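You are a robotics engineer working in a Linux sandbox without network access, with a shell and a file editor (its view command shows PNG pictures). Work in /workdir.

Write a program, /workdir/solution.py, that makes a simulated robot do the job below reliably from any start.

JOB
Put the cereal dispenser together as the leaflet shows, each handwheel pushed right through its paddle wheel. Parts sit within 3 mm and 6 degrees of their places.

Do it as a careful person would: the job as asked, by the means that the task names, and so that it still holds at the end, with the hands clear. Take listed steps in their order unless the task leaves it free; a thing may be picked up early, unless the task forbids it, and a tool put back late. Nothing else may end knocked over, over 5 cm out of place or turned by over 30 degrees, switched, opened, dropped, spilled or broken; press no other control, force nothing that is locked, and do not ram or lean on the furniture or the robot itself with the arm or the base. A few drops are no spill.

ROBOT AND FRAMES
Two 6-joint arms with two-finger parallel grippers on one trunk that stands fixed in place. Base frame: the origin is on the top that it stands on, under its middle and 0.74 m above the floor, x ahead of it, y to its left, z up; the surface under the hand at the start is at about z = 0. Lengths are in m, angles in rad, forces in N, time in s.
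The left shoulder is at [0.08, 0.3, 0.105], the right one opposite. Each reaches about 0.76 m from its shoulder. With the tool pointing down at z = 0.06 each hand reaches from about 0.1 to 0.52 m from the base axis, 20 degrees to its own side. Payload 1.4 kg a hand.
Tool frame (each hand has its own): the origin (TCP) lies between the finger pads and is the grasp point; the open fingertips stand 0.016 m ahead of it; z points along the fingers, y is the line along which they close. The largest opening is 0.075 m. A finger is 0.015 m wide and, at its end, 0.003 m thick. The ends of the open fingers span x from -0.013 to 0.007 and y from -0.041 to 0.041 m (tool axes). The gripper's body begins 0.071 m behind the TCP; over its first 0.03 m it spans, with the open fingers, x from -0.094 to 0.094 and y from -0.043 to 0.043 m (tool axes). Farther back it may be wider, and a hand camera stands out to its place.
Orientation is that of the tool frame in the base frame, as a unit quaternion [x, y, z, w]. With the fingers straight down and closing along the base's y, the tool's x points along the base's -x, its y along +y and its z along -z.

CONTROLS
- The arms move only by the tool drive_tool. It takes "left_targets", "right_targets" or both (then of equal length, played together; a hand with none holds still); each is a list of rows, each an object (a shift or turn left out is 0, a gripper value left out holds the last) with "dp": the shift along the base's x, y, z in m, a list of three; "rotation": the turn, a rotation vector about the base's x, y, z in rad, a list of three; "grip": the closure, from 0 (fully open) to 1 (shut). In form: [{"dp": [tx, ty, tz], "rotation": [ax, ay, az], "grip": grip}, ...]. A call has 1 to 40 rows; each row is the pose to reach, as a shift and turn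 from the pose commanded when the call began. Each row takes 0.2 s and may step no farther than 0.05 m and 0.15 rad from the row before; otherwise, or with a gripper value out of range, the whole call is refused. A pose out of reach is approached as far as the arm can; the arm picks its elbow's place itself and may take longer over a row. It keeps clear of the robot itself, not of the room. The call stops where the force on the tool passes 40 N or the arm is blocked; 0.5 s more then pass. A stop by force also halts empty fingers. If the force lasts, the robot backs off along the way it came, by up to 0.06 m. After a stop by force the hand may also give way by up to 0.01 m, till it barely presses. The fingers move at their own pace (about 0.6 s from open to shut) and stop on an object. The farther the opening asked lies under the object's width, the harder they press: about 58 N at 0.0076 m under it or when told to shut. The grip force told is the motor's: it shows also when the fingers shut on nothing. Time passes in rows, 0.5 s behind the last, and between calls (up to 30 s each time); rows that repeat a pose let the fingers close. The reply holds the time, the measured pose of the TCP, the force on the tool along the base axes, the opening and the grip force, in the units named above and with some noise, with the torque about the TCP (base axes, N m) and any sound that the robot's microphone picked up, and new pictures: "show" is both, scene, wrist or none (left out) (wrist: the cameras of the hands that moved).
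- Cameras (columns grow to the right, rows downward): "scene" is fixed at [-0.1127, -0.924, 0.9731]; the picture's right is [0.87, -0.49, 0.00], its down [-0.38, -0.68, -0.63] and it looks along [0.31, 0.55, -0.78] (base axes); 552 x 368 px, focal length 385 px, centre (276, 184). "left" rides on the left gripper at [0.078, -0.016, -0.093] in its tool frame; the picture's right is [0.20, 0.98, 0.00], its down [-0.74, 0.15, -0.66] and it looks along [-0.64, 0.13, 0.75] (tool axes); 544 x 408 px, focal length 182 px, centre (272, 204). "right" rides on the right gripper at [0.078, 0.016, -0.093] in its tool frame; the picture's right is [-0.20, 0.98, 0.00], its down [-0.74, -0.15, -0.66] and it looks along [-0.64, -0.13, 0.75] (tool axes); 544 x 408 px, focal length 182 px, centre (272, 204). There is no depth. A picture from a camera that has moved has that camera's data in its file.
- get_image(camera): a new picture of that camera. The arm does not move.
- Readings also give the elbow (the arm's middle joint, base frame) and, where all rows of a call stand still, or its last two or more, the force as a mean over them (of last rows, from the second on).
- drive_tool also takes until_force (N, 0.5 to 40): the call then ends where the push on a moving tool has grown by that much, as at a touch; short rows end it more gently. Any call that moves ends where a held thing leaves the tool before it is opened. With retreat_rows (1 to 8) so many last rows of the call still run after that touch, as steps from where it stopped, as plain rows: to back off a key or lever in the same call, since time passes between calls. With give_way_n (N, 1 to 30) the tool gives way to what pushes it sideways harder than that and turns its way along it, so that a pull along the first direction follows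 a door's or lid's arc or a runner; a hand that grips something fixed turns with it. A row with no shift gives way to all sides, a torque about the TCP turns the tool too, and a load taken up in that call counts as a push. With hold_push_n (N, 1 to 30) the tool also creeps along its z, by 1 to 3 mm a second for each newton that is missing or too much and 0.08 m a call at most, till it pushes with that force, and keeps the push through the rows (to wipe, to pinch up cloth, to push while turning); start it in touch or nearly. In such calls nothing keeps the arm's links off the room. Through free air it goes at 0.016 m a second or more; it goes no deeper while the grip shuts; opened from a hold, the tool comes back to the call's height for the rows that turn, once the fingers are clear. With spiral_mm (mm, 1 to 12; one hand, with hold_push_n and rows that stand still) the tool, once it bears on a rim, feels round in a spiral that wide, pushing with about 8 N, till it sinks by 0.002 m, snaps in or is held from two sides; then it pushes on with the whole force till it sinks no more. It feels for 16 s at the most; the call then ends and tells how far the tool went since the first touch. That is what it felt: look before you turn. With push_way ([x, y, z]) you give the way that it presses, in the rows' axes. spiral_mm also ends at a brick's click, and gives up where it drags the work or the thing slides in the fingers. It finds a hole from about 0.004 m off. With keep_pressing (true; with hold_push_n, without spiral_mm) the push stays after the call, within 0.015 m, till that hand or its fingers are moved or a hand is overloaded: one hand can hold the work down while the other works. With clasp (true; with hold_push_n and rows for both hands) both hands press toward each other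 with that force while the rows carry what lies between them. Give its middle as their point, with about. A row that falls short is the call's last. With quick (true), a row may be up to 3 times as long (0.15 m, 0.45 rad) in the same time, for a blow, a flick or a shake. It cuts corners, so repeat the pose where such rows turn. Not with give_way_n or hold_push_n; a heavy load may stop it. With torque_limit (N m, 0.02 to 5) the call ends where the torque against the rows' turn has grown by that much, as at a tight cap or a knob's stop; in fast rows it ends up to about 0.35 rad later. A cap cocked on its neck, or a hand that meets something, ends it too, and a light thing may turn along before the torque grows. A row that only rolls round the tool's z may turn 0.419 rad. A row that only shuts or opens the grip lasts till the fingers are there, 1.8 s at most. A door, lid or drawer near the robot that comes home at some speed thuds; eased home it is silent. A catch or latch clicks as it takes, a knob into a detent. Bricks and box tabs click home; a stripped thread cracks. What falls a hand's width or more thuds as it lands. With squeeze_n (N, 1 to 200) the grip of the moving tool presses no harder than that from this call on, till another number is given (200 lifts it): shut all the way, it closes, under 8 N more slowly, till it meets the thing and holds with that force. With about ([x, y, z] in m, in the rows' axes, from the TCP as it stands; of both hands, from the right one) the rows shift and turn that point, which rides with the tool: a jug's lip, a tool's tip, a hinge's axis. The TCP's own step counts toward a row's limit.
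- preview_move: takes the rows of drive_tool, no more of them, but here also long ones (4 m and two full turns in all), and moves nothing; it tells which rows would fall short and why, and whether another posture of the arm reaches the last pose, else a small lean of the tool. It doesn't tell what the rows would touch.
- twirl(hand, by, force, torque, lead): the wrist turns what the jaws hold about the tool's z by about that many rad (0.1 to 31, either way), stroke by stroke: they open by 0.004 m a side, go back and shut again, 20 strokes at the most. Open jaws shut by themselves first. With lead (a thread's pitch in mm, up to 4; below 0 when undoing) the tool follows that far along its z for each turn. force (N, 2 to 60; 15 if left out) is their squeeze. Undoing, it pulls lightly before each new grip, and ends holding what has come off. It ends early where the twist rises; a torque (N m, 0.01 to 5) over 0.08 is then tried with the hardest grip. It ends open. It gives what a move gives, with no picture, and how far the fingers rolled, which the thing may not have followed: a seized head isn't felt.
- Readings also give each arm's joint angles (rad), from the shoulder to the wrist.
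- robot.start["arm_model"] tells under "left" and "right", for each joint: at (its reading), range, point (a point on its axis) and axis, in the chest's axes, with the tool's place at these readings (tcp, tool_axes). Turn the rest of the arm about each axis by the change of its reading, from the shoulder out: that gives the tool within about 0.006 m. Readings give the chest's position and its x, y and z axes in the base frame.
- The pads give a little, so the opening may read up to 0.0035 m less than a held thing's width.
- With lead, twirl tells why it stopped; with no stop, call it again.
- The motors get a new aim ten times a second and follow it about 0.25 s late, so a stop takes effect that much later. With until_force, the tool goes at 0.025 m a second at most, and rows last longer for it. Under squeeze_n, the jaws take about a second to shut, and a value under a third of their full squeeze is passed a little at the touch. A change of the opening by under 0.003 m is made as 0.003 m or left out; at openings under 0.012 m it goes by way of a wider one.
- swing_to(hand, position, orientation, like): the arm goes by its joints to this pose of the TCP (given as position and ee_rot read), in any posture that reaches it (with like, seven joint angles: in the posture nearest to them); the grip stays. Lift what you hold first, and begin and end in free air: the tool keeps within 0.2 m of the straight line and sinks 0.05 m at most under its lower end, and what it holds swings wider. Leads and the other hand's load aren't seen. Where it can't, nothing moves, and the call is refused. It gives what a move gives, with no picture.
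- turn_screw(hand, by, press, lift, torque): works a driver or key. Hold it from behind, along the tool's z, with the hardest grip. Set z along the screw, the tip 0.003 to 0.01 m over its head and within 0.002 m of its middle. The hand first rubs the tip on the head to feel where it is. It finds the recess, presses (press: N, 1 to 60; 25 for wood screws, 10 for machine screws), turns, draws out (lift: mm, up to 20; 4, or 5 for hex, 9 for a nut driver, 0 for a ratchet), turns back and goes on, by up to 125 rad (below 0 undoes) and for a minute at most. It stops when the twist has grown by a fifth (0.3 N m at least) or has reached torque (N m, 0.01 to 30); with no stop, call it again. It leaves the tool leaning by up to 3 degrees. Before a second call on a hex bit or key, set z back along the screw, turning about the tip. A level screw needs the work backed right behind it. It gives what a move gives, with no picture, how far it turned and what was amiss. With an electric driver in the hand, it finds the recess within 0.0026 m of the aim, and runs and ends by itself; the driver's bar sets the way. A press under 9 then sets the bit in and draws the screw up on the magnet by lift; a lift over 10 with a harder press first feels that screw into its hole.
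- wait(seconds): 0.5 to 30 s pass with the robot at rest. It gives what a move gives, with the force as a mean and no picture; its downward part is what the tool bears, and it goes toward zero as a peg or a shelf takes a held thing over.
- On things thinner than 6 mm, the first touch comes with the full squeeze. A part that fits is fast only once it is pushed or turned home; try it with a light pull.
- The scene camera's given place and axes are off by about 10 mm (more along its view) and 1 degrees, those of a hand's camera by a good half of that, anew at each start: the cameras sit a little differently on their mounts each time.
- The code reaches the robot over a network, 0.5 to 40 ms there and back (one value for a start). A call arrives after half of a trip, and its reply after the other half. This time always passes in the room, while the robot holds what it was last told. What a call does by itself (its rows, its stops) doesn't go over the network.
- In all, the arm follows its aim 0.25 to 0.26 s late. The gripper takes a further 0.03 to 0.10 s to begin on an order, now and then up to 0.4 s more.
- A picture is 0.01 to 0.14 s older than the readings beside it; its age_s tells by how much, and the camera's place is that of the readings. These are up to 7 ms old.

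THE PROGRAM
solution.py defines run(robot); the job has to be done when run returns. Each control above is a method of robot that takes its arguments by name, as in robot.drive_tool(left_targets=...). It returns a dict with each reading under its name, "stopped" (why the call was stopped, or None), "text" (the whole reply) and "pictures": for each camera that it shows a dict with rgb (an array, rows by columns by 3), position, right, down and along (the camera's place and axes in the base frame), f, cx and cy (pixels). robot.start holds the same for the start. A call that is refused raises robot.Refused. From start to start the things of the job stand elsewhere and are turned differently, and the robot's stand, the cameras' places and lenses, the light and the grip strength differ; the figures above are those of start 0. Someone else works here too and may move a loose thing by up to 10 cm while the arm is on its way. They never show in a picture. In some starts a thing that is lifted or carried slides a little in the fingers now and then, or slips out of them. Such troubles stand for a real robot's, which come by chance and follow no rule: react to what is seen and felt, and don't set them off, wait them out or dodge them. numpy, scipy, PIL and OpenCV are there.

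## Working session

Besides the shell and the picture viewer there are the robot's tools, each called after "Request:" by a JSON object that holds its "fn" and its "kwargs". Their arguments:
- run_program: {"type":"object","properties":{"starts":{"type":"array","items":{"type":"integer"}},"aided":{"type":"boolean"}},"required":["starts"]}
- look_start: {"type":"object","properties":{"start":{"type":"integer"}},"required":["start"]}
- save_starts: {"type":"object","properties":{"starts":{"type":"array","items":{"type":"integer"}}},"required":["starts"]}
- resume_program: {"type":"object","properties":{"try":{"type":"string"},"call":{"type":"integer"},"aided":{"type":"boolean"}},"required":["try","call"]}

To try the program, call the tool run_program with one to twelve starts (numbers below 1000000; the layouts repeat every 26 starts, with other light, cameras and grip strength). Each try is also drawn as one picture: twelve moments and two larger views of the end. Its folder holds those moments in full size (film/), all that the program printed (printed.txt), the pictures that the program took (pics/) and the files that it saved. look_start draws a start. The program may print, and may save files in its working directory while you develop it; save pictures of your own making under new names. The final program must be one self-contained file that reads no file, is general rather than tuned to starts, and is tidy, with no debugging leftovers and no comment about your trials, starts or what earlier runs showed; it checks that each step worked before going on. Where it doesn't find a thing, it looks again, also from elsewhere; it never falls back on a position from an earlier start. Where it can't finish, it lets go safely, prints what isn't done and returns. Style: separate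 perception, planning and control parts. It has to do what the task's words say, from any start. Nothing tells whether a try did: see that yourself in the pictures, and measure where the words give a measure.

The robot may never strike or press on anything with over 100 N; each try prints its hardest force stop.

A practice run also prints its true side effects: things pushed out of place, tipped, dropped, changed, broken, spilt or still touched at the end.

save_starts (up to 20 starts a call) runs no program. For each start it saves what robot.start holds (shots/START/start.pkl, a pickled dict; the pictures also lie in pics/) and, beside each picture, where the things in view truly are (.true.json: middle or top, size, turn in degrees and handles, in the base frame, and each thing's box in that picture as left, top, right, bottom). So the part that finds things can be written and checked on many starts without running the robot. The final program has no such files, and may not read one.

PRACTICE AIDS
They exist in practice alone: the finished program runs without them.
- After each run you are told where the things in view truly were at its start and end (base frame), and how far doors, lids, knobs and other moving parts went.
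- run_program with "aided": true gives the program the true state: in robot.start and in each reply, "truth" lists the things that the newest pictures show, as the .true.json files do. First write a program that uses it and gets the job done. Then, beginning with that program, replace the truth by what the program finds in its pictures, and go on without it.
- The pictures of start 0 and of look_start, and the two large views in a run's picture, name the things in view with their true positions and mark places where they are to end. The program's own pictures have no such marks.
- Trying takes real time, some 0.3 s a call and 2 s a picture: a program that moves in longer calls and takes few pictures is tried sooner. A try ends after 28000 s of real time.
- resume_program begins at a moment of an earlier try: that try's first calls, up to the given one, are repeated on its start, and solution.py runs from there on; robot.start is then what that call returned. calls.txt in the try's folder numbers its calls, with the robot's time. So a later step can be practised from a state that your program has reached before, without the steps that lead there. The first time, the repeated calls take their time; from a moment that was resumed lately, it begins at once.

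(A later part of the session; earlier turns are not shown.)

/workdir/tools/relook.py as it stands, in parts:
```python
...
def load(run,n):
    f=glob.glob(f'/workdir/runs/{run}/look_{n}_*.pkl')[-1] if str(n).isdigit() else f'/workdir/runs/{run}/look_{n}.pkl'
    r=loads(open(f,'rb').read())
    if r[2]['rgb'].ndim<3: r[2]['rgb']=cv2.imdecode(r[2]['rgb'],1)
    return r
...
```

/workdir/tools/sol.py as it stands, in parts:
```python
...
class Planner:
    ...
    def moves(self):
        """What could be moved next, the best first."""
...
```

```bash
cd /workdir; tools/sm 098 | cut -c1-220; du -sh runs; df -h /workdir | tail -1
```

```text
== 098_start425 509  1078 
 ho>R st>R trR brR chR chR pwR pwR ohR ghR 
  !331 the green handwheel does not sit right
  ghR hoR hoR olR glR FIN
  END tr1.4 br0.0 ch0.6 ch0.9 pawh120.7 pawh0.9 orha0.6 grha1.3 ho0.9 ho0.9 orli0.9 grli0.9
The dispenser is put together.
== 098_start426 487  1080 
 st>R trR brR chR chR pw>R pwR pwR ohL ghR hoR hoR olR glR FIN
  END tr1.0/1.94 br1.4 ch2.1 ch1.0 pawh1.3 pawh1.4 orha1.4 grha1.1 ho2.1 ho1.0 orli1.0 grli1.0
The dispenser is put together.
== 098_start427 501  1081 
 st>R trR br>L brR chR chR pwR pwR ohL ghR hoR ho>R hoR olR glR FIN
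  END tr1.0 br1.4 ch0.9 ch1.0 pawh0.1 pawh1.0 orha0.3 grha0.7 ho0.9 ho1.5 orli1.4 grli1.5
The dispenser is put together.
== 098_start428 472  1031 
 st>L trR br>L brR chR chR pwR pwR ohL ghR hoR hoR olR glR FIN
  END tr1.4 br1.0 ch1.0 ch1.4 pawh0.4 pawh1.8 orha0.7 grha1.7 ho0.8 ho0.4 orli0.8 grli0.4
The dispenser is put together.
== 098_start429 504  1082 
 st>R trR br>L 
  !94 the bridge is not where it was
  br>L brR chR chR pw>R pwR pwR ohL ghR hoR hoR olR glR FIN
  END tr1.4 br1.0 ch0.6 ch0.9 pawh0.6 pawh0.9 orha0.6 grha0.9 ho0.5 ho1.7 orli1.4 grli1.7
The dispenser is put together.
== 098_start430 652  1385 
 ho>R st>R st>R st>R trR brR 
  !176 the bridge cannot be put there as it is held
  br>R brR 
  !198 the right arm stopped in row 7 (right hand): the held thing left the tool; the commanded pose is now x2
  !219 the bridge has moved
  !230 the right arm stopped in row 7 (right hand): the held thing left the tool; the commanded pose is now
  brR chR chR pwR pw>R pwR ohL ghR hoR hoR olR glR FIN
  END tr1.4/0.77 br0.0 ch0.9 ch0.8 pawh0.9 pawh0.8 orha0.8 grha0.9 ho0.9 ho0.6 orli1.7 grli0.6
The dispenser is put together.
== 098_start431 520  1113 
 st>R trR br>L 
  !102 the bridge is not where it was
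  brR chR chR pwR pwR ohL ghR hoR ho>R hoR olR glR FIN
  END tr1.0 br0.0 ch1.0 ch1.0 pawh1.0 pawh1.0 orha1.8 grha1.2 ho1.0 ho1.5 orli1.0 grli2.3
The dispenser is put together.
== 098_start432 542  1179 
 ho>R st>R trR br>L brR chR chR pw>R pwR pwR ohL ghR hoR 
  !383 the hopper has moved
  hoR hoR olR glR FIN
  END tr1.4 br0.0 ch1.1 ch1.4/0.76 pawh1.1 pawh2.5 orha1.4 grha1.4 ho1.1 ho1.4 orli0.4 grli2.5/0.75
The dispenser is put together.
== 098_start433 484  1038 
 st>R trR br>L brR chR chR pwR pwR ohL ghR hoR hoR olR glR FIN
  END tr1.4 br0.0 ch1.0 ch0.0 pawh1.0 pawh1.0 orha0.8 grha0.8 ho1.0 ho0.0 orli1.5 grli1.0
The dispenser is put together.
== 098_start434 514  1125 
 ho>R st>R trR 
  !72 the right arm stopped in row 23 (right hand): the force on the tool passed its limit at 40 N (the re
  trR br>L brR chR chR pwR pwR ohL ghR hoR hoR olR glR FIN
  END tr1.0 br1.4 ch0.8 ch0.6 pawh0.9 pawh0.6 orha0.8 grha0.5 ho1.7 ho0.6 orli1.7 grli1.5
The dispenser is put together.
== 098_start436 546  1192 
 ho>R st>R st>R trR brR 
  !141 the bridge is not where it was
  br>L brR chR chR pw>R pwR pwR ohL ghR hoR hoR olR glR FIN
  END tr1.0 br0.0 ch1.0 ch1.0 pawh1.0 pawh1.4 orha1.0 grha1.0 ho1.0 ho1.0 orli0.0 grli1.0
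The dispenser is put together.
33G	runs
/dev/vda        252G   35G   47G  43% /
```

```bash
cd /workdir; awk '$1>=160 && $1<=245' runs/098_start430/log.txt | grep -v "misfit\|CHECKPOINT" | cut -c1-230 | head -90; awk '$1>=60 && $1<=78' runs/098_start434/log.txt | grep -v "misfit\|CHECKPOINT" | cut -c1-330
```

```text
160   317   glide err [-0.7 -1.7 -2.7] [-0.6  0.4 -0.2] F [-0.7, 0.4, -2.4]
161   317  look right  tr 0.68/221
163   323  look right  tr 0.75/169
164   327   glide err [-5.6  0.9 -1.1] [ 0.7  1.6 -0. ] F [-0.8, 0.3, -0.3]
165   332   glide err [ 3.7 -0.6  0.8] [ 0.  -0.8  0.1] F [0.1, 0.1, -1.7]
166   337   glide err [ 0.4  0.9 -0.6] [ 0.4  0.4 -0. ] F [2.2, 0.3, -0.7]
167   337  look right  tr 0.74/167
167   337   verify tr True 0.21
167   337   DONE tray [ 0.6 -0.8  0.1  0.1 -0.4 -0. ] T [ 1.1 -0.9 26. ] yaw 0 tilt 0 z [0.016, 0.036] bel [-1.  0.  0.] st [0.304, -0.245]
167   337 MOVE bridge right 7.5 seat [ 68.  51.  57.  45. 107.  41.] [  2.  -7. 109.  71.  60. -81.] plan 1s
169   344  look right  br 0.62/411
171   348  look right  br 0.61/510
172   355   glide err [-0.  -0.   2.6] [-0.1 -0.2 -0. ] F [-2.2, -3.0, -0.7]
173   359   glide err [-0.2  1.2  3.4] [ 0.3 -0.4  0.2] F [-1.2, -4.3, -0.3]
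174   360   grip 0 -> 36.0
175   364   glide err [ -2.2  -5.1 -14.3] [-1.9  1.1 -0.1] F [-2.4, -6.2, -3.6]
176   364  look right  br 0.58/509
176   364 TROUBLE the bridge cannot be put there as it is held T [-435.   -67.5   16. ] yaw 116 tilt 2 z [0.005, 0.026] bel [-1. -4.  0.] st [0.304, -0.245]
177   364  look right  br 0.59/510
178   364  look right  br 0.58/510
179   364  look scene 
179   364 MOVE bridge right 7.2 [ 0.12 -0.74] [ 68.  51.  52.  51. 107.  41.] [-90.  43.  68.  68.  59. -81.] plan 2s
182   377  look scene 
183   377  look right  br 0.69/509
185   382  look right  br 0.65/510
186   388   glide err [0.1 1.1 2.5] [0.1 0.1 0.1] F [-0.2, 1.1, -0.3]
188   389   grip 49 -> 48.9
189   392   glide err [0.7 0.4 4.3] [-0.   0.  -0.1] F [0.2, 1.6, 0.0]
190   392  look right  br 0.69/519
190   392   DONE bridge  T [ 515.1 -141.3    6. ] yaw 86 tilt 0 z [0.0, 0.012] bel [ 3.  1. -0.] st [0.304, -0.245]
190   392 MOVE bridge right 2.8 seat [-92.  37.  81.  59.  80.  98.] [ -3.  -6. 111.  73.  80.  93.] plan 1s
192   398  look right  br 0.62/510
194   405  look right  br 0.58/554
195   411   glide err [ 0.1 -0.6  1.7] [-0.   0.2  0.2] F [-0.1, 1.1, -1.6]
196   415   glide err [0.7 0.1 2.1] [-0.1  0.   0.1] F [0.0, 0.3, -0.1]
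197   416   grip 0 -> 35.3
198   418   TEXT stopped in row 7 (right hand): the held thing left the tool; the commanded pose is now the measured one stopped in row 7 (right hand): the held thing left the tool; the commanded pose is now the measured one
198   418 TROUBLE the right arm stopped in row 7 (right hand): the held thing left the tool; the commanded pose is now the measured one T [ 515.1 -141.3    6. ] yaw 86 tilt 0 z [0.0, 0.012] bel [ 5.  1. 14.] st [0.304, -0.245]
199   418  look right  br 0.59/457
200   418  look right  br 0.59/458
201   418  look scene 
203   426 FOUND bridge right [ 122. -736.    6.] T [ 513.1 -141.5    6. ] yaw 87 tilt 0 z [0.0, 0.012] bel [ 2.  2. -0.] st [0.304, -0.245]
203   426  look right  +br 0.66/233
203   426 MOVE bridge right 3.5 seat [-81.  40.  73.  63.  80. -72.] [ 15.  -3. 105.  73.  80. -68.] plan 1s
205   430  look right  br 0.60/445
207   435  look right  br 0.61/536
208   442   glide err [-0.9  0.7  0.5] [0.2 0.3 0.1] F [0.5, 0.2, -0.6]
209   443   grip 0 -> 35.3
210   445   TEXT stopped in row 7 (right hand): the held thing left the tool; the commanded pose is now the measured one stopped in row 7 (right hand): the held thing left the tool; the commanded pose is now the measured one
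210   445 TROUBLE the right arm stopped in row 7 (right hand): the held thing left the tool; the commanded pose is now the measured one T [ 513.1 -141.5    6. ] yaw 87 tilt 0 z [0.0, 0.012] bel [ 4.  2. 20.] st [0.304, -0.245]
211   445  look right  br 0.60/479
212   445  look right  br 0.60/480
213   445  look scene 
215   449 FOUND bridge right [ 122. -734.    6.] T [ 512.1 -141.6    6. ] yaw 87 tilt 0 z [0.0, 0.012] bel [ 1.  2. -0.] st [0.304, -0.245]
215   449  look right  +br 0.66/342
215   449 MOVE bridge right 4.0 seat [-74.  49.  61.  73.  99. -65.] [ -3.  -6. 111.  73.  79.  93.] plan 2s
217   453  look right  br 0.52/466
219   458  look right  +br 0.52/550
219   458 TROUBLE the bridge has moved T [ 563.4 -173.6    6. ] yaw 86 tilt 0 z [0.0, 0.012] bel [ 2. -1.  0.] st [0.304, -0.245]
220   458  look scene 
220   458 MOVE bridge right 3.3 seat [-97.  49.  60.  69.  80.  93.] [ -3.  -6. 111.  73.  79.  93.] plan 1s
222   467  look right  br 0.45/439
224   472  look right  br 0.58/564
225   478   glide err [-0.2 -0.2  2.6] [-0.2  0.1  0. ] F [0.0, -2.3, 0.7]
226   482   glide err [ 0.2 -0.6  2.6] [-0.1 -0.1  0. ] F [-0.3, -2.6, 0.0]
227   483   grip 0 -> 35.3
228   487   glide err [-2.3  0.2 -1.4] [ 0.4  0.6 -0. ] F [-0.5, -2.9, 0.5]
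229   487  look right  br 0.60/451
230   490   TEXT stopped in row 7 (right hand): the held thing left the tool; the commanded pose is now the measured one heard: thud | stopped in row 7 (right hand): the held thing left the tool; the commanded pose is now the meas
230   490 TROUBLE the right arm stopped in row 7 (right hand): the held thing left the tool; the commanded pose is now the measured one T [ 563.6 -175.6   29. ] yaw 86 tilt 1 z [0.021, 0.036] bel [-38. -13. 174.] st [0.304, -0.245
231   490  look right  !br 0.04/484
232   490  look right  !br 0.04/481
233   490  look scene 
235   498 FOUND bridge right [  74. -767.    6.] T [ 548.8 -186.5    6. ] yaw 87 tilt 0 z [0.0, 0.012] bel [2. 2. 0.] st [0.304, -0.245]
235   498  look right  +br 0.65/308
235   498 MOVE bridge right 4.4 seat [-94.  46.  64.  69.  90.  95.] [ 22.   1. 102.  76.  89. -63.] plan 1s
237   506  look right  br 0.49/408
239   511  look right  br 0.58/551
240   515   glide err [-1.   0.2 -0. ] [ 0.1  0.2 -0.1] F [0.0, 5.7, -1.7]
241   515  look right  br 0.59/551
242   521   glide err [-0.8 -1.6  2.6] [-0.5  0.2  0.1] F [0.2, 0.4, -1.0]
243   524   glide err [-0.2  0.2  0.2] [-0.   0.1  0.1] F [-0.5, 3.4, -0.3]
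244   526   grip 0 -> 35.3
245   530   glide err [-0.7  3.9 -8. ] [ 1.4  0.2 -0.1] F [1.0, 4.8, -3.3]
 60   115  look right  st 0.45/661
 62   118   grip 30 -> 29.9
 63   122   glide err [ 3.6  2.8 -0.8] [ 0.2 -0.4 -0. ] F [-2.1, -0.2, -0.8]
 64   122  look right  st 0.49/814
 64   122   DONE stand  T [ 0.  0. 65.] yaw 0 tilt 0 z [0.0, 0.13] bel [-0. -0.  2.] st [0.292, -0.217]
 64   122 MOVE tray right 0.2 seat [-50.  38.  75.  65.  90. -64.] [ 32.  -5. 127.  56.  89. -49.] plan 9s
 66   137  look right  tr 0.63/243
 68   141  look right  tr 0.62/275
 69   147   TEXT stopped in row 23 (right hand): the force on the tool passed its limit at 40 N (the readings are from after the stop); the commanded pose is now the measured one stops so far: 1, the hardest at 40 N | stopped in row 23 (right hand): the force on the tool passed its limit at 40 N (the readings are from after the 
 71   148   grip 30 -> 29.9
 72   152   glide err [-0.9  2.7 -2.6] [ 0.4  0.8 -0.1] F [-0.7, 0.1, -0.8]
 72   152 TROUBLE the right arm stopped in row 23 (right hand): the force on the tool passed its limit at 40 N (the readings are from after the stop); the commanded pose is now the measured one T [446.1  87.9  10. ] yaw 112 tilt 0 z [0.0, 0.02] bel [ 3.  2. -1.] st [0.292, -0.217]
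 73   152  look scene 
 73   152 MOVE tray right 0.7 seat [-61.  31.  86.  61.  90. 106.] [ 22.   9. 113.  56.  90. -59.] plan 1s
 76   163  look right  tr 0.75/187
 77   167   glide err [ 0.4 -0.   2.2] [-0.2 -0.2 -0.1] F [1.0, -1.2, 0.9]
 78   167  look right  tr 0.76/180
```

```bash
cd /workdir; cat src/m_control.py src/n_handle.py
```

```text
# ======================================================================================
# Control: moving an arm and its fingers
# ======================================================================================

TREMOR = np.array([1.3, 1.0, -1.0, 1.0, 1.0, 1.0])
ROW_SHIFT, ROW_TURN, MOST_ROWS, STOP_GAP, LIGHTENING = 0.048, 0.145, 40, 1.2 * DEG, 3.0


class Trouble(Exception):
    """Something did not work as planned; the gravity tells how much that speaks against trying it the same way again."""

    gravity = 1.8


class Change(Trouble):
    """A thing has moved or slipped, so the plan no longer holds."""

    gravity = 0.6


class Cramped(Trouble):
    """A row came too near the robot itself, or a joint's stop."""


class DeadEnd(Exception):
    """The job cannot be finished."""


def dead_bands(q):
    """How far each joint's aim has to lead before it moves; shoulder and elbow stick more as they bear more."""
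    upper = UPPER_ARM * np.sin(q[..., 1])
    fore = (rot_y(q[..., 1] + q[..., 2] - np.pi / 2) @ FOREARM)[..., 0]
    bands = np.zeros(q.shape) + [0.4, 0.45, 0.75, 1.42, 1.0, 0.78]
    bands[..., 1] += np.abs(4.5 * upper + 3.0 * fore + 0.1)
    bands[..., 2] += np.abs(2.1 * fore)
    return bands * DEG


def paced(q, durations):
    """Resamples postures so that each step lasts one row; the durations of the given steps are in rows."""
    clock = np.r_[0, np.cumsum(durations + 1e-9)]
    ticks = np.linspace(0, clock[-1], int(np.ceil(clock[-1])) + 1)[1:]
    return np.stack([np.interp(ticks, clock, joint) for joint in q.T], 1)


class Arm:
    """Drives one arm to true poses. Its aim is the posture last commanded, as the motors read it."""

    def __init__(self, robot, world, hand):
        self.robot, self.world, self.hand, self.tool = robot, world, hand, world.tools[hand]
        self.aim, self.reply, self.vigour = self.tool.q.copy(), robot.start, np.ones(6)

    def send(self, rows, grip=None):
        base, poses = tool_pose(self.hand, self.aim), tool_pose(self.hand, rows)
        targets = [{"dp": (pose[:3, 3] - base[:3, 3]).tolist(), "rotation": rot_log(pose[:3, :3] @ base[:3, :3].T).tolist()}
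                   for pose in poses]
        if grip is not None:
            targets[0]["grip"] = float(np.clip(1 - grip / WIDEST, 0, 1))
        try:
            self.reply = self.robot.drive_tool(**{self.hand + "_targets": targets})
        except self.robot.Refused as refusal:
            raise Trouble(f"a move was refused: {refusal}") from refusal
        self.world.note(self.reply)
        self.aim = self.tool.q.copy()
        if "thud" in self.reply["text"]:
            self.world.hear_fall()
        if self.reply["stopped"]:
            raise Trouble(f"the {self.hand} arm {self.reply['stopped']}")
        if "short by" in self.reply["text"]:
            raise Cramped(f"the {self.hand} arm does not reach there")
        self.aim = rows[-1].copy()

    def readings_for(self, pose):
        """The joints' readings for a true pose. Where a joint is at its stop, the tool leans rather than leave its place."""
        q, error = joints_for(self.hand, pose) - self.tool.misreading(), self.tool.misreading()
        free = (q > LOWER + STOP_GAP) & (q < UPPER - STOP_GAP)
        q = np.clip(q, LOWER + STOP_GAP, UPPER - STOP_GAP)
        for _ in range(0 if free.all() else 4):
            reached, weights = tool_pose(self.hand, q + error), 1 / spread(1, 3)
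            slopes = jacobian(self.hand, q + error, reached)[:, free] * weights[:, None]
            q[free] += np.linalg.lstsq(slopes, offset(reached, pose) * weights, rcond=1e-3)[0]
        return q

    def drive(self, rows, grip=None):
        """Runs through postures, as the motors read them, with more rows where a step is too long."""
        steps, rows = [], np.clip(rows, LOWER + STOP_GAP, UPPER - STOP_GAP)
        for a, b in zip([self.aim, *rows], rows):
            poses = tool_pose(self.hand, np.array([a, b]))
            count = int(max(apart(*poses) / ROW_SHIFT, angle_between(*poses) / ROW_TURN)) + 1
            steps += list(np.linspace(a, b, count + 1)[1:])
        for chunk in np.array_split(np.array(steps), (len(steps) - 1) // MOST_ROWS + 1):
            self.send(chunk, grip)

    def trembling(self, rows, tail, strength=1.0):
        """Adds the small to and fro that frees the joints from their friction, dying away over the tail."""
        sizes = strength * np.r_[np.full(len(rows), 1.65), np.linspace(1.95, 1.05, tail), 0]
        rows = np.concatenate([rows, np.repeat(rows[-1:], tail + 1, 0)])
        return rows + (sizes * (-1) ** np.arange(len(rows)))[:, None] * TREMOR * self.vigour * dead_bands(rows)

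    def learn_from_rest(self):
        """In free air and after a tremor the arm should rest where it is aimed; a joint that stuck needs more vigour."""
        errors = self.tool.q - self.aim
        self.vigour = np.clip(self.vigour + 0.15 * ramp(np.abs(errors), 0.25 * DEG, 0.5 * DEG) - 0.03, 0.95, 1.35)
        self.aim += errors * (0.6 + 0.35 * ramp(np.abs(errors), 1 * DEG, 2.5 * DEG))

    def travel(self, path, body, grip=None, settle=False):
        """Follows true postures, slower where little room is left and toward the ends; it backs out of too tight a place."""
        q = dense(path, 0.006)
        poses = tool_pose(self.hand, q)
        turns_by = angle_between(poses[1:], poses[:-1])
        strides = np.maximum(apart(poses[1:], poses[:-1]), 0.2 * turns_by)
        gone = np.cumsum(strides)
        speeds = np.minimum(np.clip(0.8 * body.clearance(q[1:]), 0.011, 0.04), 0.01 + 0.6 * np.minimum(gone, gone[-1] - gone))
        rows = paced(q, np.maximum(strides / speeds, np.maximum(turns_by, np.abs(np.diff(q, axis=0)).max(1)) / 0.125))
        lead = 0.8 * dead_bands(rows) * np.tanh(np.diff(rows, axis=0, prepend=q[:1]) / 0.006)
        rows = rows - self.tool.misreading()
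        try:
            self.drive(np.concatenate([rows + lead, self.trembling(rows[-1:], 7) if settle else rows[-1:] + lead[-1:]]), grip)
        except Cramped:
            self.drive(rows[np.argmin(norm(rows - self.tool.q))::-1][:5])
            raise
        self.aim = np.clip(self.aim, self.tool.q - 3 * DEG, self.tool.q + 3 * DEG)
        if settle:
            self.learn_from_rest()

    def glide(self, targets, step=4 * MM, tail=8, free=True):
        """Moves the tool straight through true poses, freed from friction."""
        poses = [self.tool.pose()]
        for target in targets:
            start = poses[-1]
            count = int(max(apart(start, target), 0.12 * angle_between(start, target)) / step) + 1
            poses += [blend(start, target, share) for share in np.linspace(0, 1, count + 1)[1:]]
        rows = np.array([self.readings_for(pose) for pose in poses[1:]])
        lead = 0.2 * dead_bands(rows) * np.tanh(np.diff(rows, axis=0, prepend=self.tool.q[None]) / 0.006)
        lead[-1] = 0
        try:
            self.drive(self.trembling(rows + lead, tail))
        except Cramped:
            self.drive(self.trembling(rows[np.argmin(norm(rows - self.aim)):], tail, 0.45))
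        if free:
            if apart(self.tool.pose(), poses[-1]) > 6 * MM and norm(self.reply[self.hand + "_contact_force"]) > 12:
                raise Trouble(f"the {self.hand} hand has met something")
            self.learn_from_rest()

    def sweep(self, poses):
        """Leads the tool through true poses that lie close together, one for each row."""
        self.drive(self.trembling(joints_for(self.hand, poses) - self.tool.misreading(), 2))

    def haul(self, path):
        """Moves the tool along true poses against a drag, aiming ahead by what the soft joints give, and lifting a little."""
        lead, rise, k = np.zeros(6), 0.0, 0
        for _ in range(len(path) + 18):
            self.drive(np.linspace(self.aim, self.readings_for(shifted(path[k], rise * UP)) + lead, 4)[1:])
            force, behind = self.reply[self.hand + "_contact_force"], apart(self.tool.pose(), path[k])
            lead = np.clip(lead + 0.8 * (self.readings_for(path[k]) - self.tool.q), -30 * DEG, 30 * DEG)
            rise += 0.6 * MM * (force[2] + LIGHTENING)
            if (k == len(path) - 1 and behind < 5 * MM) or norm(force) > 30:
                break
            k = min(k + (behind < 0.012), len(path) - 1)

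    def relax(self):
        count = int(np.abs(self.aim - self.tool.q).max() / (3 * DEG)) + 1
        self.drive(np.linspace(self.aim, self.tool.q, count + 1)[1:])

    def grip(self, opening):
        self.send(self.aim[None], opening)


# ======================================================================================
# Control: taking a part, putting it in its place and checking that it is there
# ======================================================================================

PRESS = 2.5 * MM


class Hand:
    """One arm, guided by the eyes."""

    def __init__(self, robot, world, eyes, name):
        self.world, self.eyes, self.name = world, eyes, name
        self.arm, self.tool = Arm(robot, world, name), world.tools[name]
        self.gripped = None

    def look(self, watched=()):
        return self.eyes.look(self.name, watched)

    def body(self, opening=0.0):
        return present_body(self.world, self.name, opening)

    def go(self, goal, grip=None, settle=False, short=0.0):
        """Goes to a tool pose, or stops that far short of it. Tells whether there was a way to go."""
        body = self.body(grip or 0.0)
        path = Route(body, self.tool.joints(), joints_for(self.name, goal)).find()
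        if path is None:
            raise Trouble(f"the {self.name} arm finds no clear way")
        path = dense(path, 0.01)
        count = np.flatnonzero(apart(tool_pose(self.name, path), goal) >= short).max(initial=0)
        if count:
            self.arm.travel(path[:count + 1], body, grip, settle)
        return count > 0

    def park(self):
        if np.abs(self.tool.joints() - PARKED[self.name]).max() > 8 * DEG:
            self.go(tool_pose(self.name, PARKED[self.name]))

    def rise(self):
        """Goes straight up from the start, over everything that stands on the table."""
        start = self.tool.pose()
        outward = unit((start[:3, 3] - arm_root(self.name)) * [1, 1, 0])
        pitched = rot_exp(np.cross(outward, UP) * 22 * DEG) @ start[:3, :3]
        poses = np.array([start, shifted(start, 0.015 * UP), frame(start[:3, 3] + 0.1 * UP - 0.04 * outward, pitched)])
        self.arm.travel(joints_for(self.name, poses), self.body())

    def withdraw(self, shift):
        self.arm.glide([shifted(self.tool.pose(), shift)], step=5 * MM, tail=3, free=False)

    def confirm(self, part, expected):
        """Makes sure that a part still lies where the plan has it. Tells whether it showed."""
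        sight = self.look([part])
        if part.misses or not part.known:
            raise Change(f"the {part.name} is not where it was")
        part.relabel(part.pose(), expected)
        if apart(part.pose(), expected) > 0.012 or angle_between(part.pose(), expected) > 10 * DEG:
            raise Change(f"the {part.name} has moved")
        return part in sight.fits

    def approach(self, part, hold):
        """Brings the open hand over a part, with a look from a safe distance on the way."""
        relative = inverse(hold.place.pose) @ hold.tool
        hover = lambda: shifted(part.pose() @ relative, hold.back)
        shown = self.go(hover(), hold.grasp.opening, short=0.08) and self.confirm(part, hold.place.pose)
        self.go(hover(), hold.grasp.opening, settle=True)
        for _ in range(3):
            if not (self.confirm(part, hold.place.pose) or shown):
                raise Trouble(f"the {part.name} does not show from above")
            if apart(self.tool.pose(), hover()) < 6 * MM:
                break
            self.arm.glide([hover()])
        return hover(), part.pose() @ relative

    def close_on(self, part, hover, target, grasp):
        self.arm.glide([hover, target], step=5 * MM)
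        if apart(self.tool.pose(), target) > 1.5 * MM:
            self.arm.glide([target])
        self.arm.grip(0.0)
        if abs(self.tool.opening + 1.2 * MM - grasp.width) > 4 * MM or self.tool.opening < 0.4 * grasp.width:
            raise Trouble(f"the fingers did not close on the {part.name} as they should")

    def take(self, part, hold):
        hover, target = self.approach(part, hold)
        try:
            self.close_on(part, hover, target, hold.grasp)
        except Trouble:
            self.arm.relax()
            self.arm.grip(hold.grasp.opening)
            self.withdraw(hover[:3, 3] - self.tool.pose()[:3, 3])
            raise
        variants = part.kind.symmetries @ hold.grasp.pose
        actual = inverse(part.pose()) @ self.tool.pose()
        nominal = variants[np.argmin(angle_between(variants, actual) + 10 * apart(variants, actual))]
        grasp = nudged(nominal, offset(nominal, actual) * [1, 0, 1, 0, 1, 0])
        part.put(self.tool, inverse(grasp), spread((2, 0.7, 2), (1.5, 3, 1.5)))
        part.grasp, self.gripped = hold.grasp, self.tool.opening
        self.withdraw(hold.place.way)
        self.watch_held(part)

    def watch_held(self, part, others=()):
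        """Sees how a part sits in the fingers now, and whether some others have moved. Tells what showed."""
        part.loosen(spread((0.5, 0.2, 0.5), (0.3, 0.6, 0.3)))
        sight = self.look([part, *others])
        if part.misses == 1:
            sight = self.look([part, *others])
        if self.is_empty():
            raise Change(f"the {part.name} has slipped out of the fingers")
        return sight.fits

    def is_empty(self):
        return self.tool.opening < max(self.gripped - 5 * MM, 0.4 * self.gripped)

    def carry_near(self, part, place):
        """Carries a part toward its place, and makes sure from a safe distance that nothing has moved there."""
        supports = [(support, support.pose()) for support in place.supports]
        if self.go(shifted(place.pose, place.way) @ inverse(part.local), short=0.11):
            self.eyes.look("scene")
            self.watch_held(part, place.supports[-1:])
        if any(not support.known or apart(support.pose(), pose) > 0.015 for support, pose in supports):
            raise Change("the stand has moved")

    def vantage(self, part, seat):
        """A tool pose near the front of a seat from which its supports show past the held part, and whether they will."""
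        front, body = seat.pose_at(norm(seat.way)) @ inverse(part.local), self.body()
        draws = np.random.default_rng(0).uniform(-1, 1, (2, 120, 3))
        tilts = Rotation.from_rotvec(draws[0] * np.linspace(-0.3, 0.55, 120).clip(0)[:, None]).as_matrix()
        poses = frame(front[:3, 3] + draws[1] * [0.065, 0.065, 0.02] + 0.035 * UP, tilts @ front[:3, :3])
        q = joints_for(self.name, poses)
        poses = poses[(body.spare(q) > 0.1) & (body.clearance(q) > 0.02)]
        shown = np.array([self.eyes.would_show(self.name, pose, seat.place().supports).sum() for pose in poses])
        for k in np.argsort(1500 * apart(poses, front) + 200 * angle_between(poses, front) - 80 * np.sqrt(np.minimum(shown, 200) / 30)):
            if Route(body, *joints_for(self.name, np.array([poses[k], front]))).is_straight(0.01):
                return poses[k], shown[k] > 60
        return front, False

    def align(self, part, seat):
        """Brings a held part right in front of its seat, looking and correcting in turn, and asking less each time."""
        for slack in np.geomspace(1, 3.5, 14) * MM:
            ready = seat.depth + 0.02 * part.kind.radius + 2 * slack
            self.arm.glide([seat.pose_at(ready) @ inverse(part.local)])
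            across, along = seat.misfit(ready)
            if across < slack and abs(along) < 2 * slack:
                self.watch_held(part)
                if part.misses > 1:
                    raise Trouble(f"it does not show how the {part.name} sits in the fingers")
                across, along = seat.misfit(ready)
                if across < 1.2 * slack and abs(along) < 3 * slack:
                    return
        raise Trouble(f"the {part.name} does not come in line with its place")

    def feel(self, part, seat, aside, gap, feels, snug):
        """Moves a held part on till that gap is left, feeling round where it bears on a rim."""
        target = lambda beyond: shifted(seat.pose_at(gap or -beyond), aside * (gap > 0))
        self.arm.glide([target(PRESS) @ inverse(part.local)], step=2 * MM, tail=5, free=False)
        for inner, (outer, beyond) in zip([1 * MM, *feels[:, 0]], feels):
            if seat.misfit(gap)[1] < snug:
                break
            self.arm.sweep(seat.spiral(target(beyond), inner, outer) @ inverse(part.local))

    def press(self, part, seat, aside, gap, feels, snug, enough):
        """Feels a held part in till that gap is left. Tells if it got there."""
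        self.feel(part, seat, aside, gap, feels, snug)
        self.watch_held(part)
        return seat.misfit(gap)[1] < enough

    def feed(self, part, seat, aside, gap):
        """Feels a shaft into its chute till that gap is left. Tells the gap that is left, and how far the chute has tipped."""
        self.feel(part, seat, aside, gap, seat.feels, seat.snug)
        seat.support.part.tip(CHUTE_HEEL)
        self.watch_held(part)
        return seat.misfit(0.0)[1], seat.support.part.settle()

    def thread(self, part, seat):
        """Feeds a shaft in a little at a time, as a miss would push the chute over, and then most of the way home."""
        aside, gap = seat.next_aim(), seat.depth
        while gap > seat.depth - 8 * MM:
            before, (gap, tilt) = gap, self.feed(part, seat, aside, gap - 7 * MM)
            if gap > before - 1.6 * MM or tilt > 4 * DEG or seat.upset():
                return False
        return self.feed(part, seat, aside, 0.0)[0] < seat.slack and not seat.upset()

    def nest(self, part, seat):
        """Sets a part between low rails: its far corner first, well inside, then against the rails, the held wall last."""
        half, hand = np.abs(part.kind.skin).max(0)[:2] / MM, inverse(part.local)[:2, 3] / MM
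        sides, held = np.where(hand < 0, 1, -1), np.abs(hand) > 0.8 * half
        corner = at(*sides * half)
        for outward, height, rise in ((-4 - held, 11, 8), (-4 - held, -1.5, 8), (4.5, -1, 8), (4, -1, 5 * held), (1 + 2.5 * held, -1, -4 * held)):
            slopes = sides * rise / (2 * half)
            tipped = corner @ at(*sides * outward, height, rot_x(-slopes[1]) @ rot_y(slopes[0])) @ inverse(corner)
            self.arm.glide([seat.pose() @ tipped @ inverse(part.local)], step=2 * MM, tail=2, free=False)
        self.watch_held(part)
        across, along = seat.misfit(0.0)
        return along < seat.snug or (along < seat.slack and across < seat.snug)

    def engage(self, part, seat):
        """Takes a part from right in front of its seat into it."""
        if seat.railed or seat.sideways:
            return (self.nest if seat.railed else self.thread)(part, seat)
        aside = seat.next_aim() + seat.lead * self.tool.pose()[:3, 2] * [1, 1, 0]
        past_rim, home = seat.stages()
        if not (self.press(part, seat, aside, *past_rim) and self.press(part, seat, aside, *home)):
            return False
        across, along = seat.misfit(0.0)
        return (along < seat.snug + 1 * MM and across < 4.5 * MM) or self.press(part, seat, aside, *home)

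    def insert(self, part, seat):
        front, supports = lambda: seat.pose_at(norm(seat.way)) @ inverse(part.local), seat.place().supports
        vantage, in_sight = self.vantage(part, seat)
        self.go(vantage)
        if not any(seen.seated() or seen in supports for seen in self.watch_held(part, supports[-1:])) and in_sight:
            raise Trouble(f"the place for the {part.name} does not show")
        self.go(front(), settle=True)
        for _ in range(len(SHAFT_AIMS) if seat.sideways else 4):
            self.align(part, seat)
            if seat.upset():
                break
            if self.engage(part, seat):
                return
            self.withdraw((seat.depth + 3 * MM - seat.misfit(0.0)[1]) * seat.direction())
        seat.support.part.suspect = seat.upset() or not self.world.bears(seat.support.part)
        self.arm.glide([front()], tail=3)
        raise Trouble(f"the {part.name} does not go in")

    def centre(self, part, seat):
        """Draws the parts under a seated one back to the middle of their play, from where the handwheels pushed them."""
        if seat.shallow and not seat.railed:
            middle = shifted(seat.pose_at(-1 * MM), -seat.off_centre())
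            self.arm.glide([middle @ at(y=-1.0) @ inverse(part.local)], tail=6, free=False)

    def set_down(self, part, place):
        tool = lambda shift: shifted(place.pose, shift) @ inverse(part.local)
        self.go(tool(place.way), settle=True)
        self.watch_held(part)
        for beyond in (1.5 * MM, 7 * MM):
            self.arm.glide([tool(-beyond * UP)], step=3 * MM, tail=4, free=False)
            if (part.pose() - place.pose)[2, 3] < 6 * MM:
                return
        self.withdraw(place.way)
        raise Trouble(f"the {part.name} does not come down on the table")

    def slide(self, part, place):
        """Draws a heavy part over the table."""
        start = part.kind.level(part.pose())
        count = int(max(apart(start, place.pose), part.kind.radius * angle_between(start, place.pose)) / 0.01) + 1
        self.arm.haul([blend(start, place.pose, k / count) @ inverse(start) @ self.tool.pose() for k in range(1, count + 1)])
        part.loosen(spread((3, 1, 3), (2, 6, 2)))
        self.watch_held(part)

    def let_go(self, part, seat):
        self.arm.relax()
        self.arm.grip(part.grasp.release())
        if seat:
            part.sit(seat.support.part, seat.local, seat.play)
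        else:
            part.lay(part.kind.level(part.pose()), 5, 4)

    def push_home(self, seat, holding, beyond):
        """Pushes with the fingers on a handwheel's knob, leaning as in that tool pose and aiming that far beyond its seat."""
        touch = touching(self.name, seat, holding)
        clear, pushed = (shifted(touch, gap * seat.direction()) for gap in (RUN_UP + max(seat.misfit(0.0)[1], 0), -beyond))
        self.arm.glide([clear], tail=4)
        self.arm.grip(PUSH_OPENING)
        self.arm.glide([pushed], step=2.5 * MM, tail=5, free=False)
        self.arm.glide([clear], tail=2, free=False)
        seat.part.sit(seat.support.part, seat.local, seat.play)

    def push_again(self, seat, touch):
        """Comes back to a seated handwheel and pushes it while it stands out; lightly at first, to keep its chute centred."""
        relative = inverse(seat.pose()) @ touch
        self.go(shifted(touch, STAND_OFF * seat.direction()), PUSH_OPENING, settle=True)
        for beyond, enough in np.array([(-1.5, 2.3), (1, 2.8), (4, 3.2)]) * MM:
            seat.part.loosen(spread((0, 3, 0), 0))
            shown = seat.part in self.look([seat.part]).fits
            chute_out = np.clip(seat.off_centre() @ seat.direction(), 0, 1.5 * MM)
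            if shown and seat.misfit(0.0)[1] + chute_out < enough:
                break
            self.push_home(seat, seat.pose() @ relative, beyond + chute_out)
            self.withdraw((STAND_OFF - RUN_UP) * seat.direction())

    def nudge(self, seat, path):
        """Pushes a seated part about with the fingertips, along a path in its axes. Tells whether it then showed."""
        self.go(seat.pose() @ path[0], PUSH_OPENING, settle=True)
        self.look([seat.part])
        for poses in np.split(path[1:], [2, 4]):
            self.arm.glide(seat.pose() @ poses, step=5 * MM, tail=4, free=False)
        seat.part.sit(seat.support.part, seat.local, seat.play)
        return seat.part in self.look([seat.part]).fits

    def put(self, part, hold, seat):
        """Brings a held part to its place and lets go. Tells whether it then showed."""
        if seat:
            self.carry_near(part, hold.place)
            self.insert(part, seat)
            self.centre(part, seat)
        elif hold.place.way.any():
            self.carry_near(part, hold.place)
            self.set_down(part, hold.place)
        else:
            self.slide(part, hold.place)
        left = seat and max(seat.misfit(0.0)[1] - 5 * MM, 0)
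        self.let_go(part, seat)
        if seat and seat.sideways:
            self.push_home(seat, self.tool.pose(), 8 * MM - left)
            self.arm.grip(part.grasp.release())
        self.withdraw(hold.back)
        return part in self.look([part]).fits
```

```bash
cd /workdir; export OMP_NUM_THREADS=1 OPENBLAS_NUM_THREADS=1; cat > /tmp/t2.py <<'P'
import pickle,numpy as np,sys
np.set_printoptions(precision=3,suppress=True,linewidth=160)
f=open('/workdir/runs/098_start434/moves.pkl','rb')
while True:
    try: n,kw,r=pickle.load(f)
    except EOFError: break
    if 65<=n<=72:
        rows=list(kw.values())[0]
        print(n,len(rows),r['right_position'],r['right_contact_force'],r['right_torque'],r['right_finger_gap'],r['stopped'])
        if n==69: print(np.array([x['dp']+x['rotation'] for x in rows])); print(r['text'][:600])
P
python3 /tmp/t2.py; cat tools/relook.py | head -40
```

```text
65 23 [0.2926, -0.6211, 0.1293] [-4.7, 4.6, -2.8] [0.03, 0.03, -0.09] 0.0299 None
67 18 [0.312, -0.6362, 0.0467] [2.4, -2.9, 0.5] [0.05, 0.01, 0.01] 0.0299 None
69 26 [0.3066, -0.633, 0.0221] [0.8, 0.0, 0.3] [0.01, 0.02, 0.01] 0.0299 stopped in row 23 (right hand): the force on the tool passed its limit at 40 N (the readings are from after the stop); the commanded pose is now the measured one
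[[-0.006  0.004 -0.016  0.024  0.079 -0.015]
 [-0.003  0.    -0.002 -0.007  0.002 -0.002]
 [-0.001 -0.003  0.013 -0.041 -0.075  0.013]
 [-0.003  0.001 -0.009 -0.003  0.004 -0.002]
 [-0.006  0.005 -0.03   0.033  0.084 -0.015]
 [-0.003  0.001 -0.014 -0.002  0.004 -0.002]
 [-0.001 -0.003  0.003 -0.041 -0.074  0.013]
 [-0.003  0.001 -0.018 -0.002  0.004 -0.002]
 [-0.007  0.005 -0.039  0.034  0.085 -0.015]
 [-0.003  0.001 -0.022 -0.003  0.003 -0.002]
 [-0.    -0.004 -0.004 -0.043 -0.076  0.013]
 [-0.003  0.001 -0.025 -0.001  0.01  -0.004]
 [-0.007  0.006 -0.045  0.038  0.097 -0.017]
 [-0.003  0.001 -0.024 -0.003  0.006 -0.003]
 [-0.    -0.004 -0.002 -0.047 -0.084  0.015]
 [-0.003  0.    -0.022 -0.006 -0.001 -0.002]
 [-0.007  0.005 -0.042  0.032  0.085 -0.016]
 [-0.003  0.001 -0.024 -0.003  0.006 -0.003]
 [-0.001 -0.003 -0.005 -0.041 -0.072  0.012]
 [-0.003  0.    -0.022 -0.006 -0.001 -0.002]
 [-0.006  0.005 -0.039  0.027  0.072 -0.014]
 [-0.003  0.001 -0.024 -0.003  0.006 -0.003]
 [-0.001 -0.003 -0.008 -0.035 -0.06   0.01 ]
 [-0.005  0.004 -0.036  0.022  0.06  -0.012]
 [-0.001 -0.002 -0.011 -0.029 -0.048  0.007]
 [-0.003  0.001 -0.023 -0.004  0.003 -0.002]]
t: 146.6
left_position: [0.1608, 0.5272, 0.2295]
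left_ee_rot: [-0.542, 0.816, 0.112, 0.168]
left_contact_force: [0.3, -0.1, 0.6]
left_torque: [-0.01, 0.02, 0.0]
left_finger_gap: 0.0303
left_grip_force: 0.0
left_joint angles: [-1.148, -0.211, 0.0, 1.595, 1.353, 1.583, 0.021]
left_elbow: [0.0449, 0.2682, 0.3631]
right_position: [0.3066, -0.633, 0.0221]
right_ee_rot: [-0.109, 0.994, -0.001, 0.002]
right_contact_force: [0.8, 0.0, 0.3]
right_torque: [0.01, 0.02, 0.01]
right_finger_gap: 0.0299
right_grip_force: 0.0
right_joint angles: [-0.841, 0.679, 0.0, 1.323, 1.136, 1.569, -1.059]
right_elbow: [0
70 1 [0.3067, -0.6331, 0.0221] [0.0, -0.4, -0.2] [0.0, 0.02, 0.02] 0.0299 None
71 1 [0.3067, -0.6331, 0.0221] [0.6, 0.6, 0.8] [0.03, -0.03, 0.03] 0.0299 None
72 17 [0.3068, -0.6347, 0.0452] [-0.7, 0.1, -0.8] [0.0, 0.03, -0.02] 0.0299 None
"""relook.py run n[,n..] [scale] [box] : redo looks offline and draw them"""
exec(open('/workdir/tools/dev.py').read())
def load(run,n):
    f=glob.glob(f'/workdir/runs/{run}/look_{n}_*.pkl')[-1] if str(n).isdigit() else f'/workdir/runs/{run}/look_{n}.pkl'
    r=loads(open(f,'rb').read())
    if r[2]['rgb'].ndim<3: r[2]['rgb']=cv2.imdecode(r[2]['rgb'],1)
    return r
def redo(run,n):
    W,cam,pic,watched,T=load(run,n); tried={}; fol=Sight.follow
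    def fol2(s,part,w):
        f=fol(s,part,w); tried[part]=f; return f
    Sight.follow=fol2; s=Eyes(None,W).study(cam,pic,watched); Sight.follow=fol
    tried.update(s.fits); return W,s,tried,watched,T
if __name__=='__main__':
    run=min(glob.glob('/workdir/runs/%s*'%sys.argv[1]),key=len).split('/')[-1]; ims=[]
    sc=float(sys.argv[3]) if len(sys.argv)>3 else 1
    box=None if len(sys.argv)<5 else 'fit' if sys.argv[4]=='fit' else [int(v) for v in sys.argv[4].split(',')]
    for n in sys.argv[2].split(','):
        W,s,tried,watched,T=redo(run,n)
        print(n,' '.join('%s%s %.2f/%d'%('' if p in s.fits else '!',short(p),f.support,f.size) for p,f in tried.items() if f.size))
        fs=[f for p,f in tried.items() if box!='fit' or p is watched[0]]
        ims.append(draw(s.view,fs if not os.environ.get('RAW') or box=='fit' else [],sc,box,text=n))
    sheet(ims,int(os.environ.get('COLS',min(len(ims),3 if sc!=1 else 2))))
```

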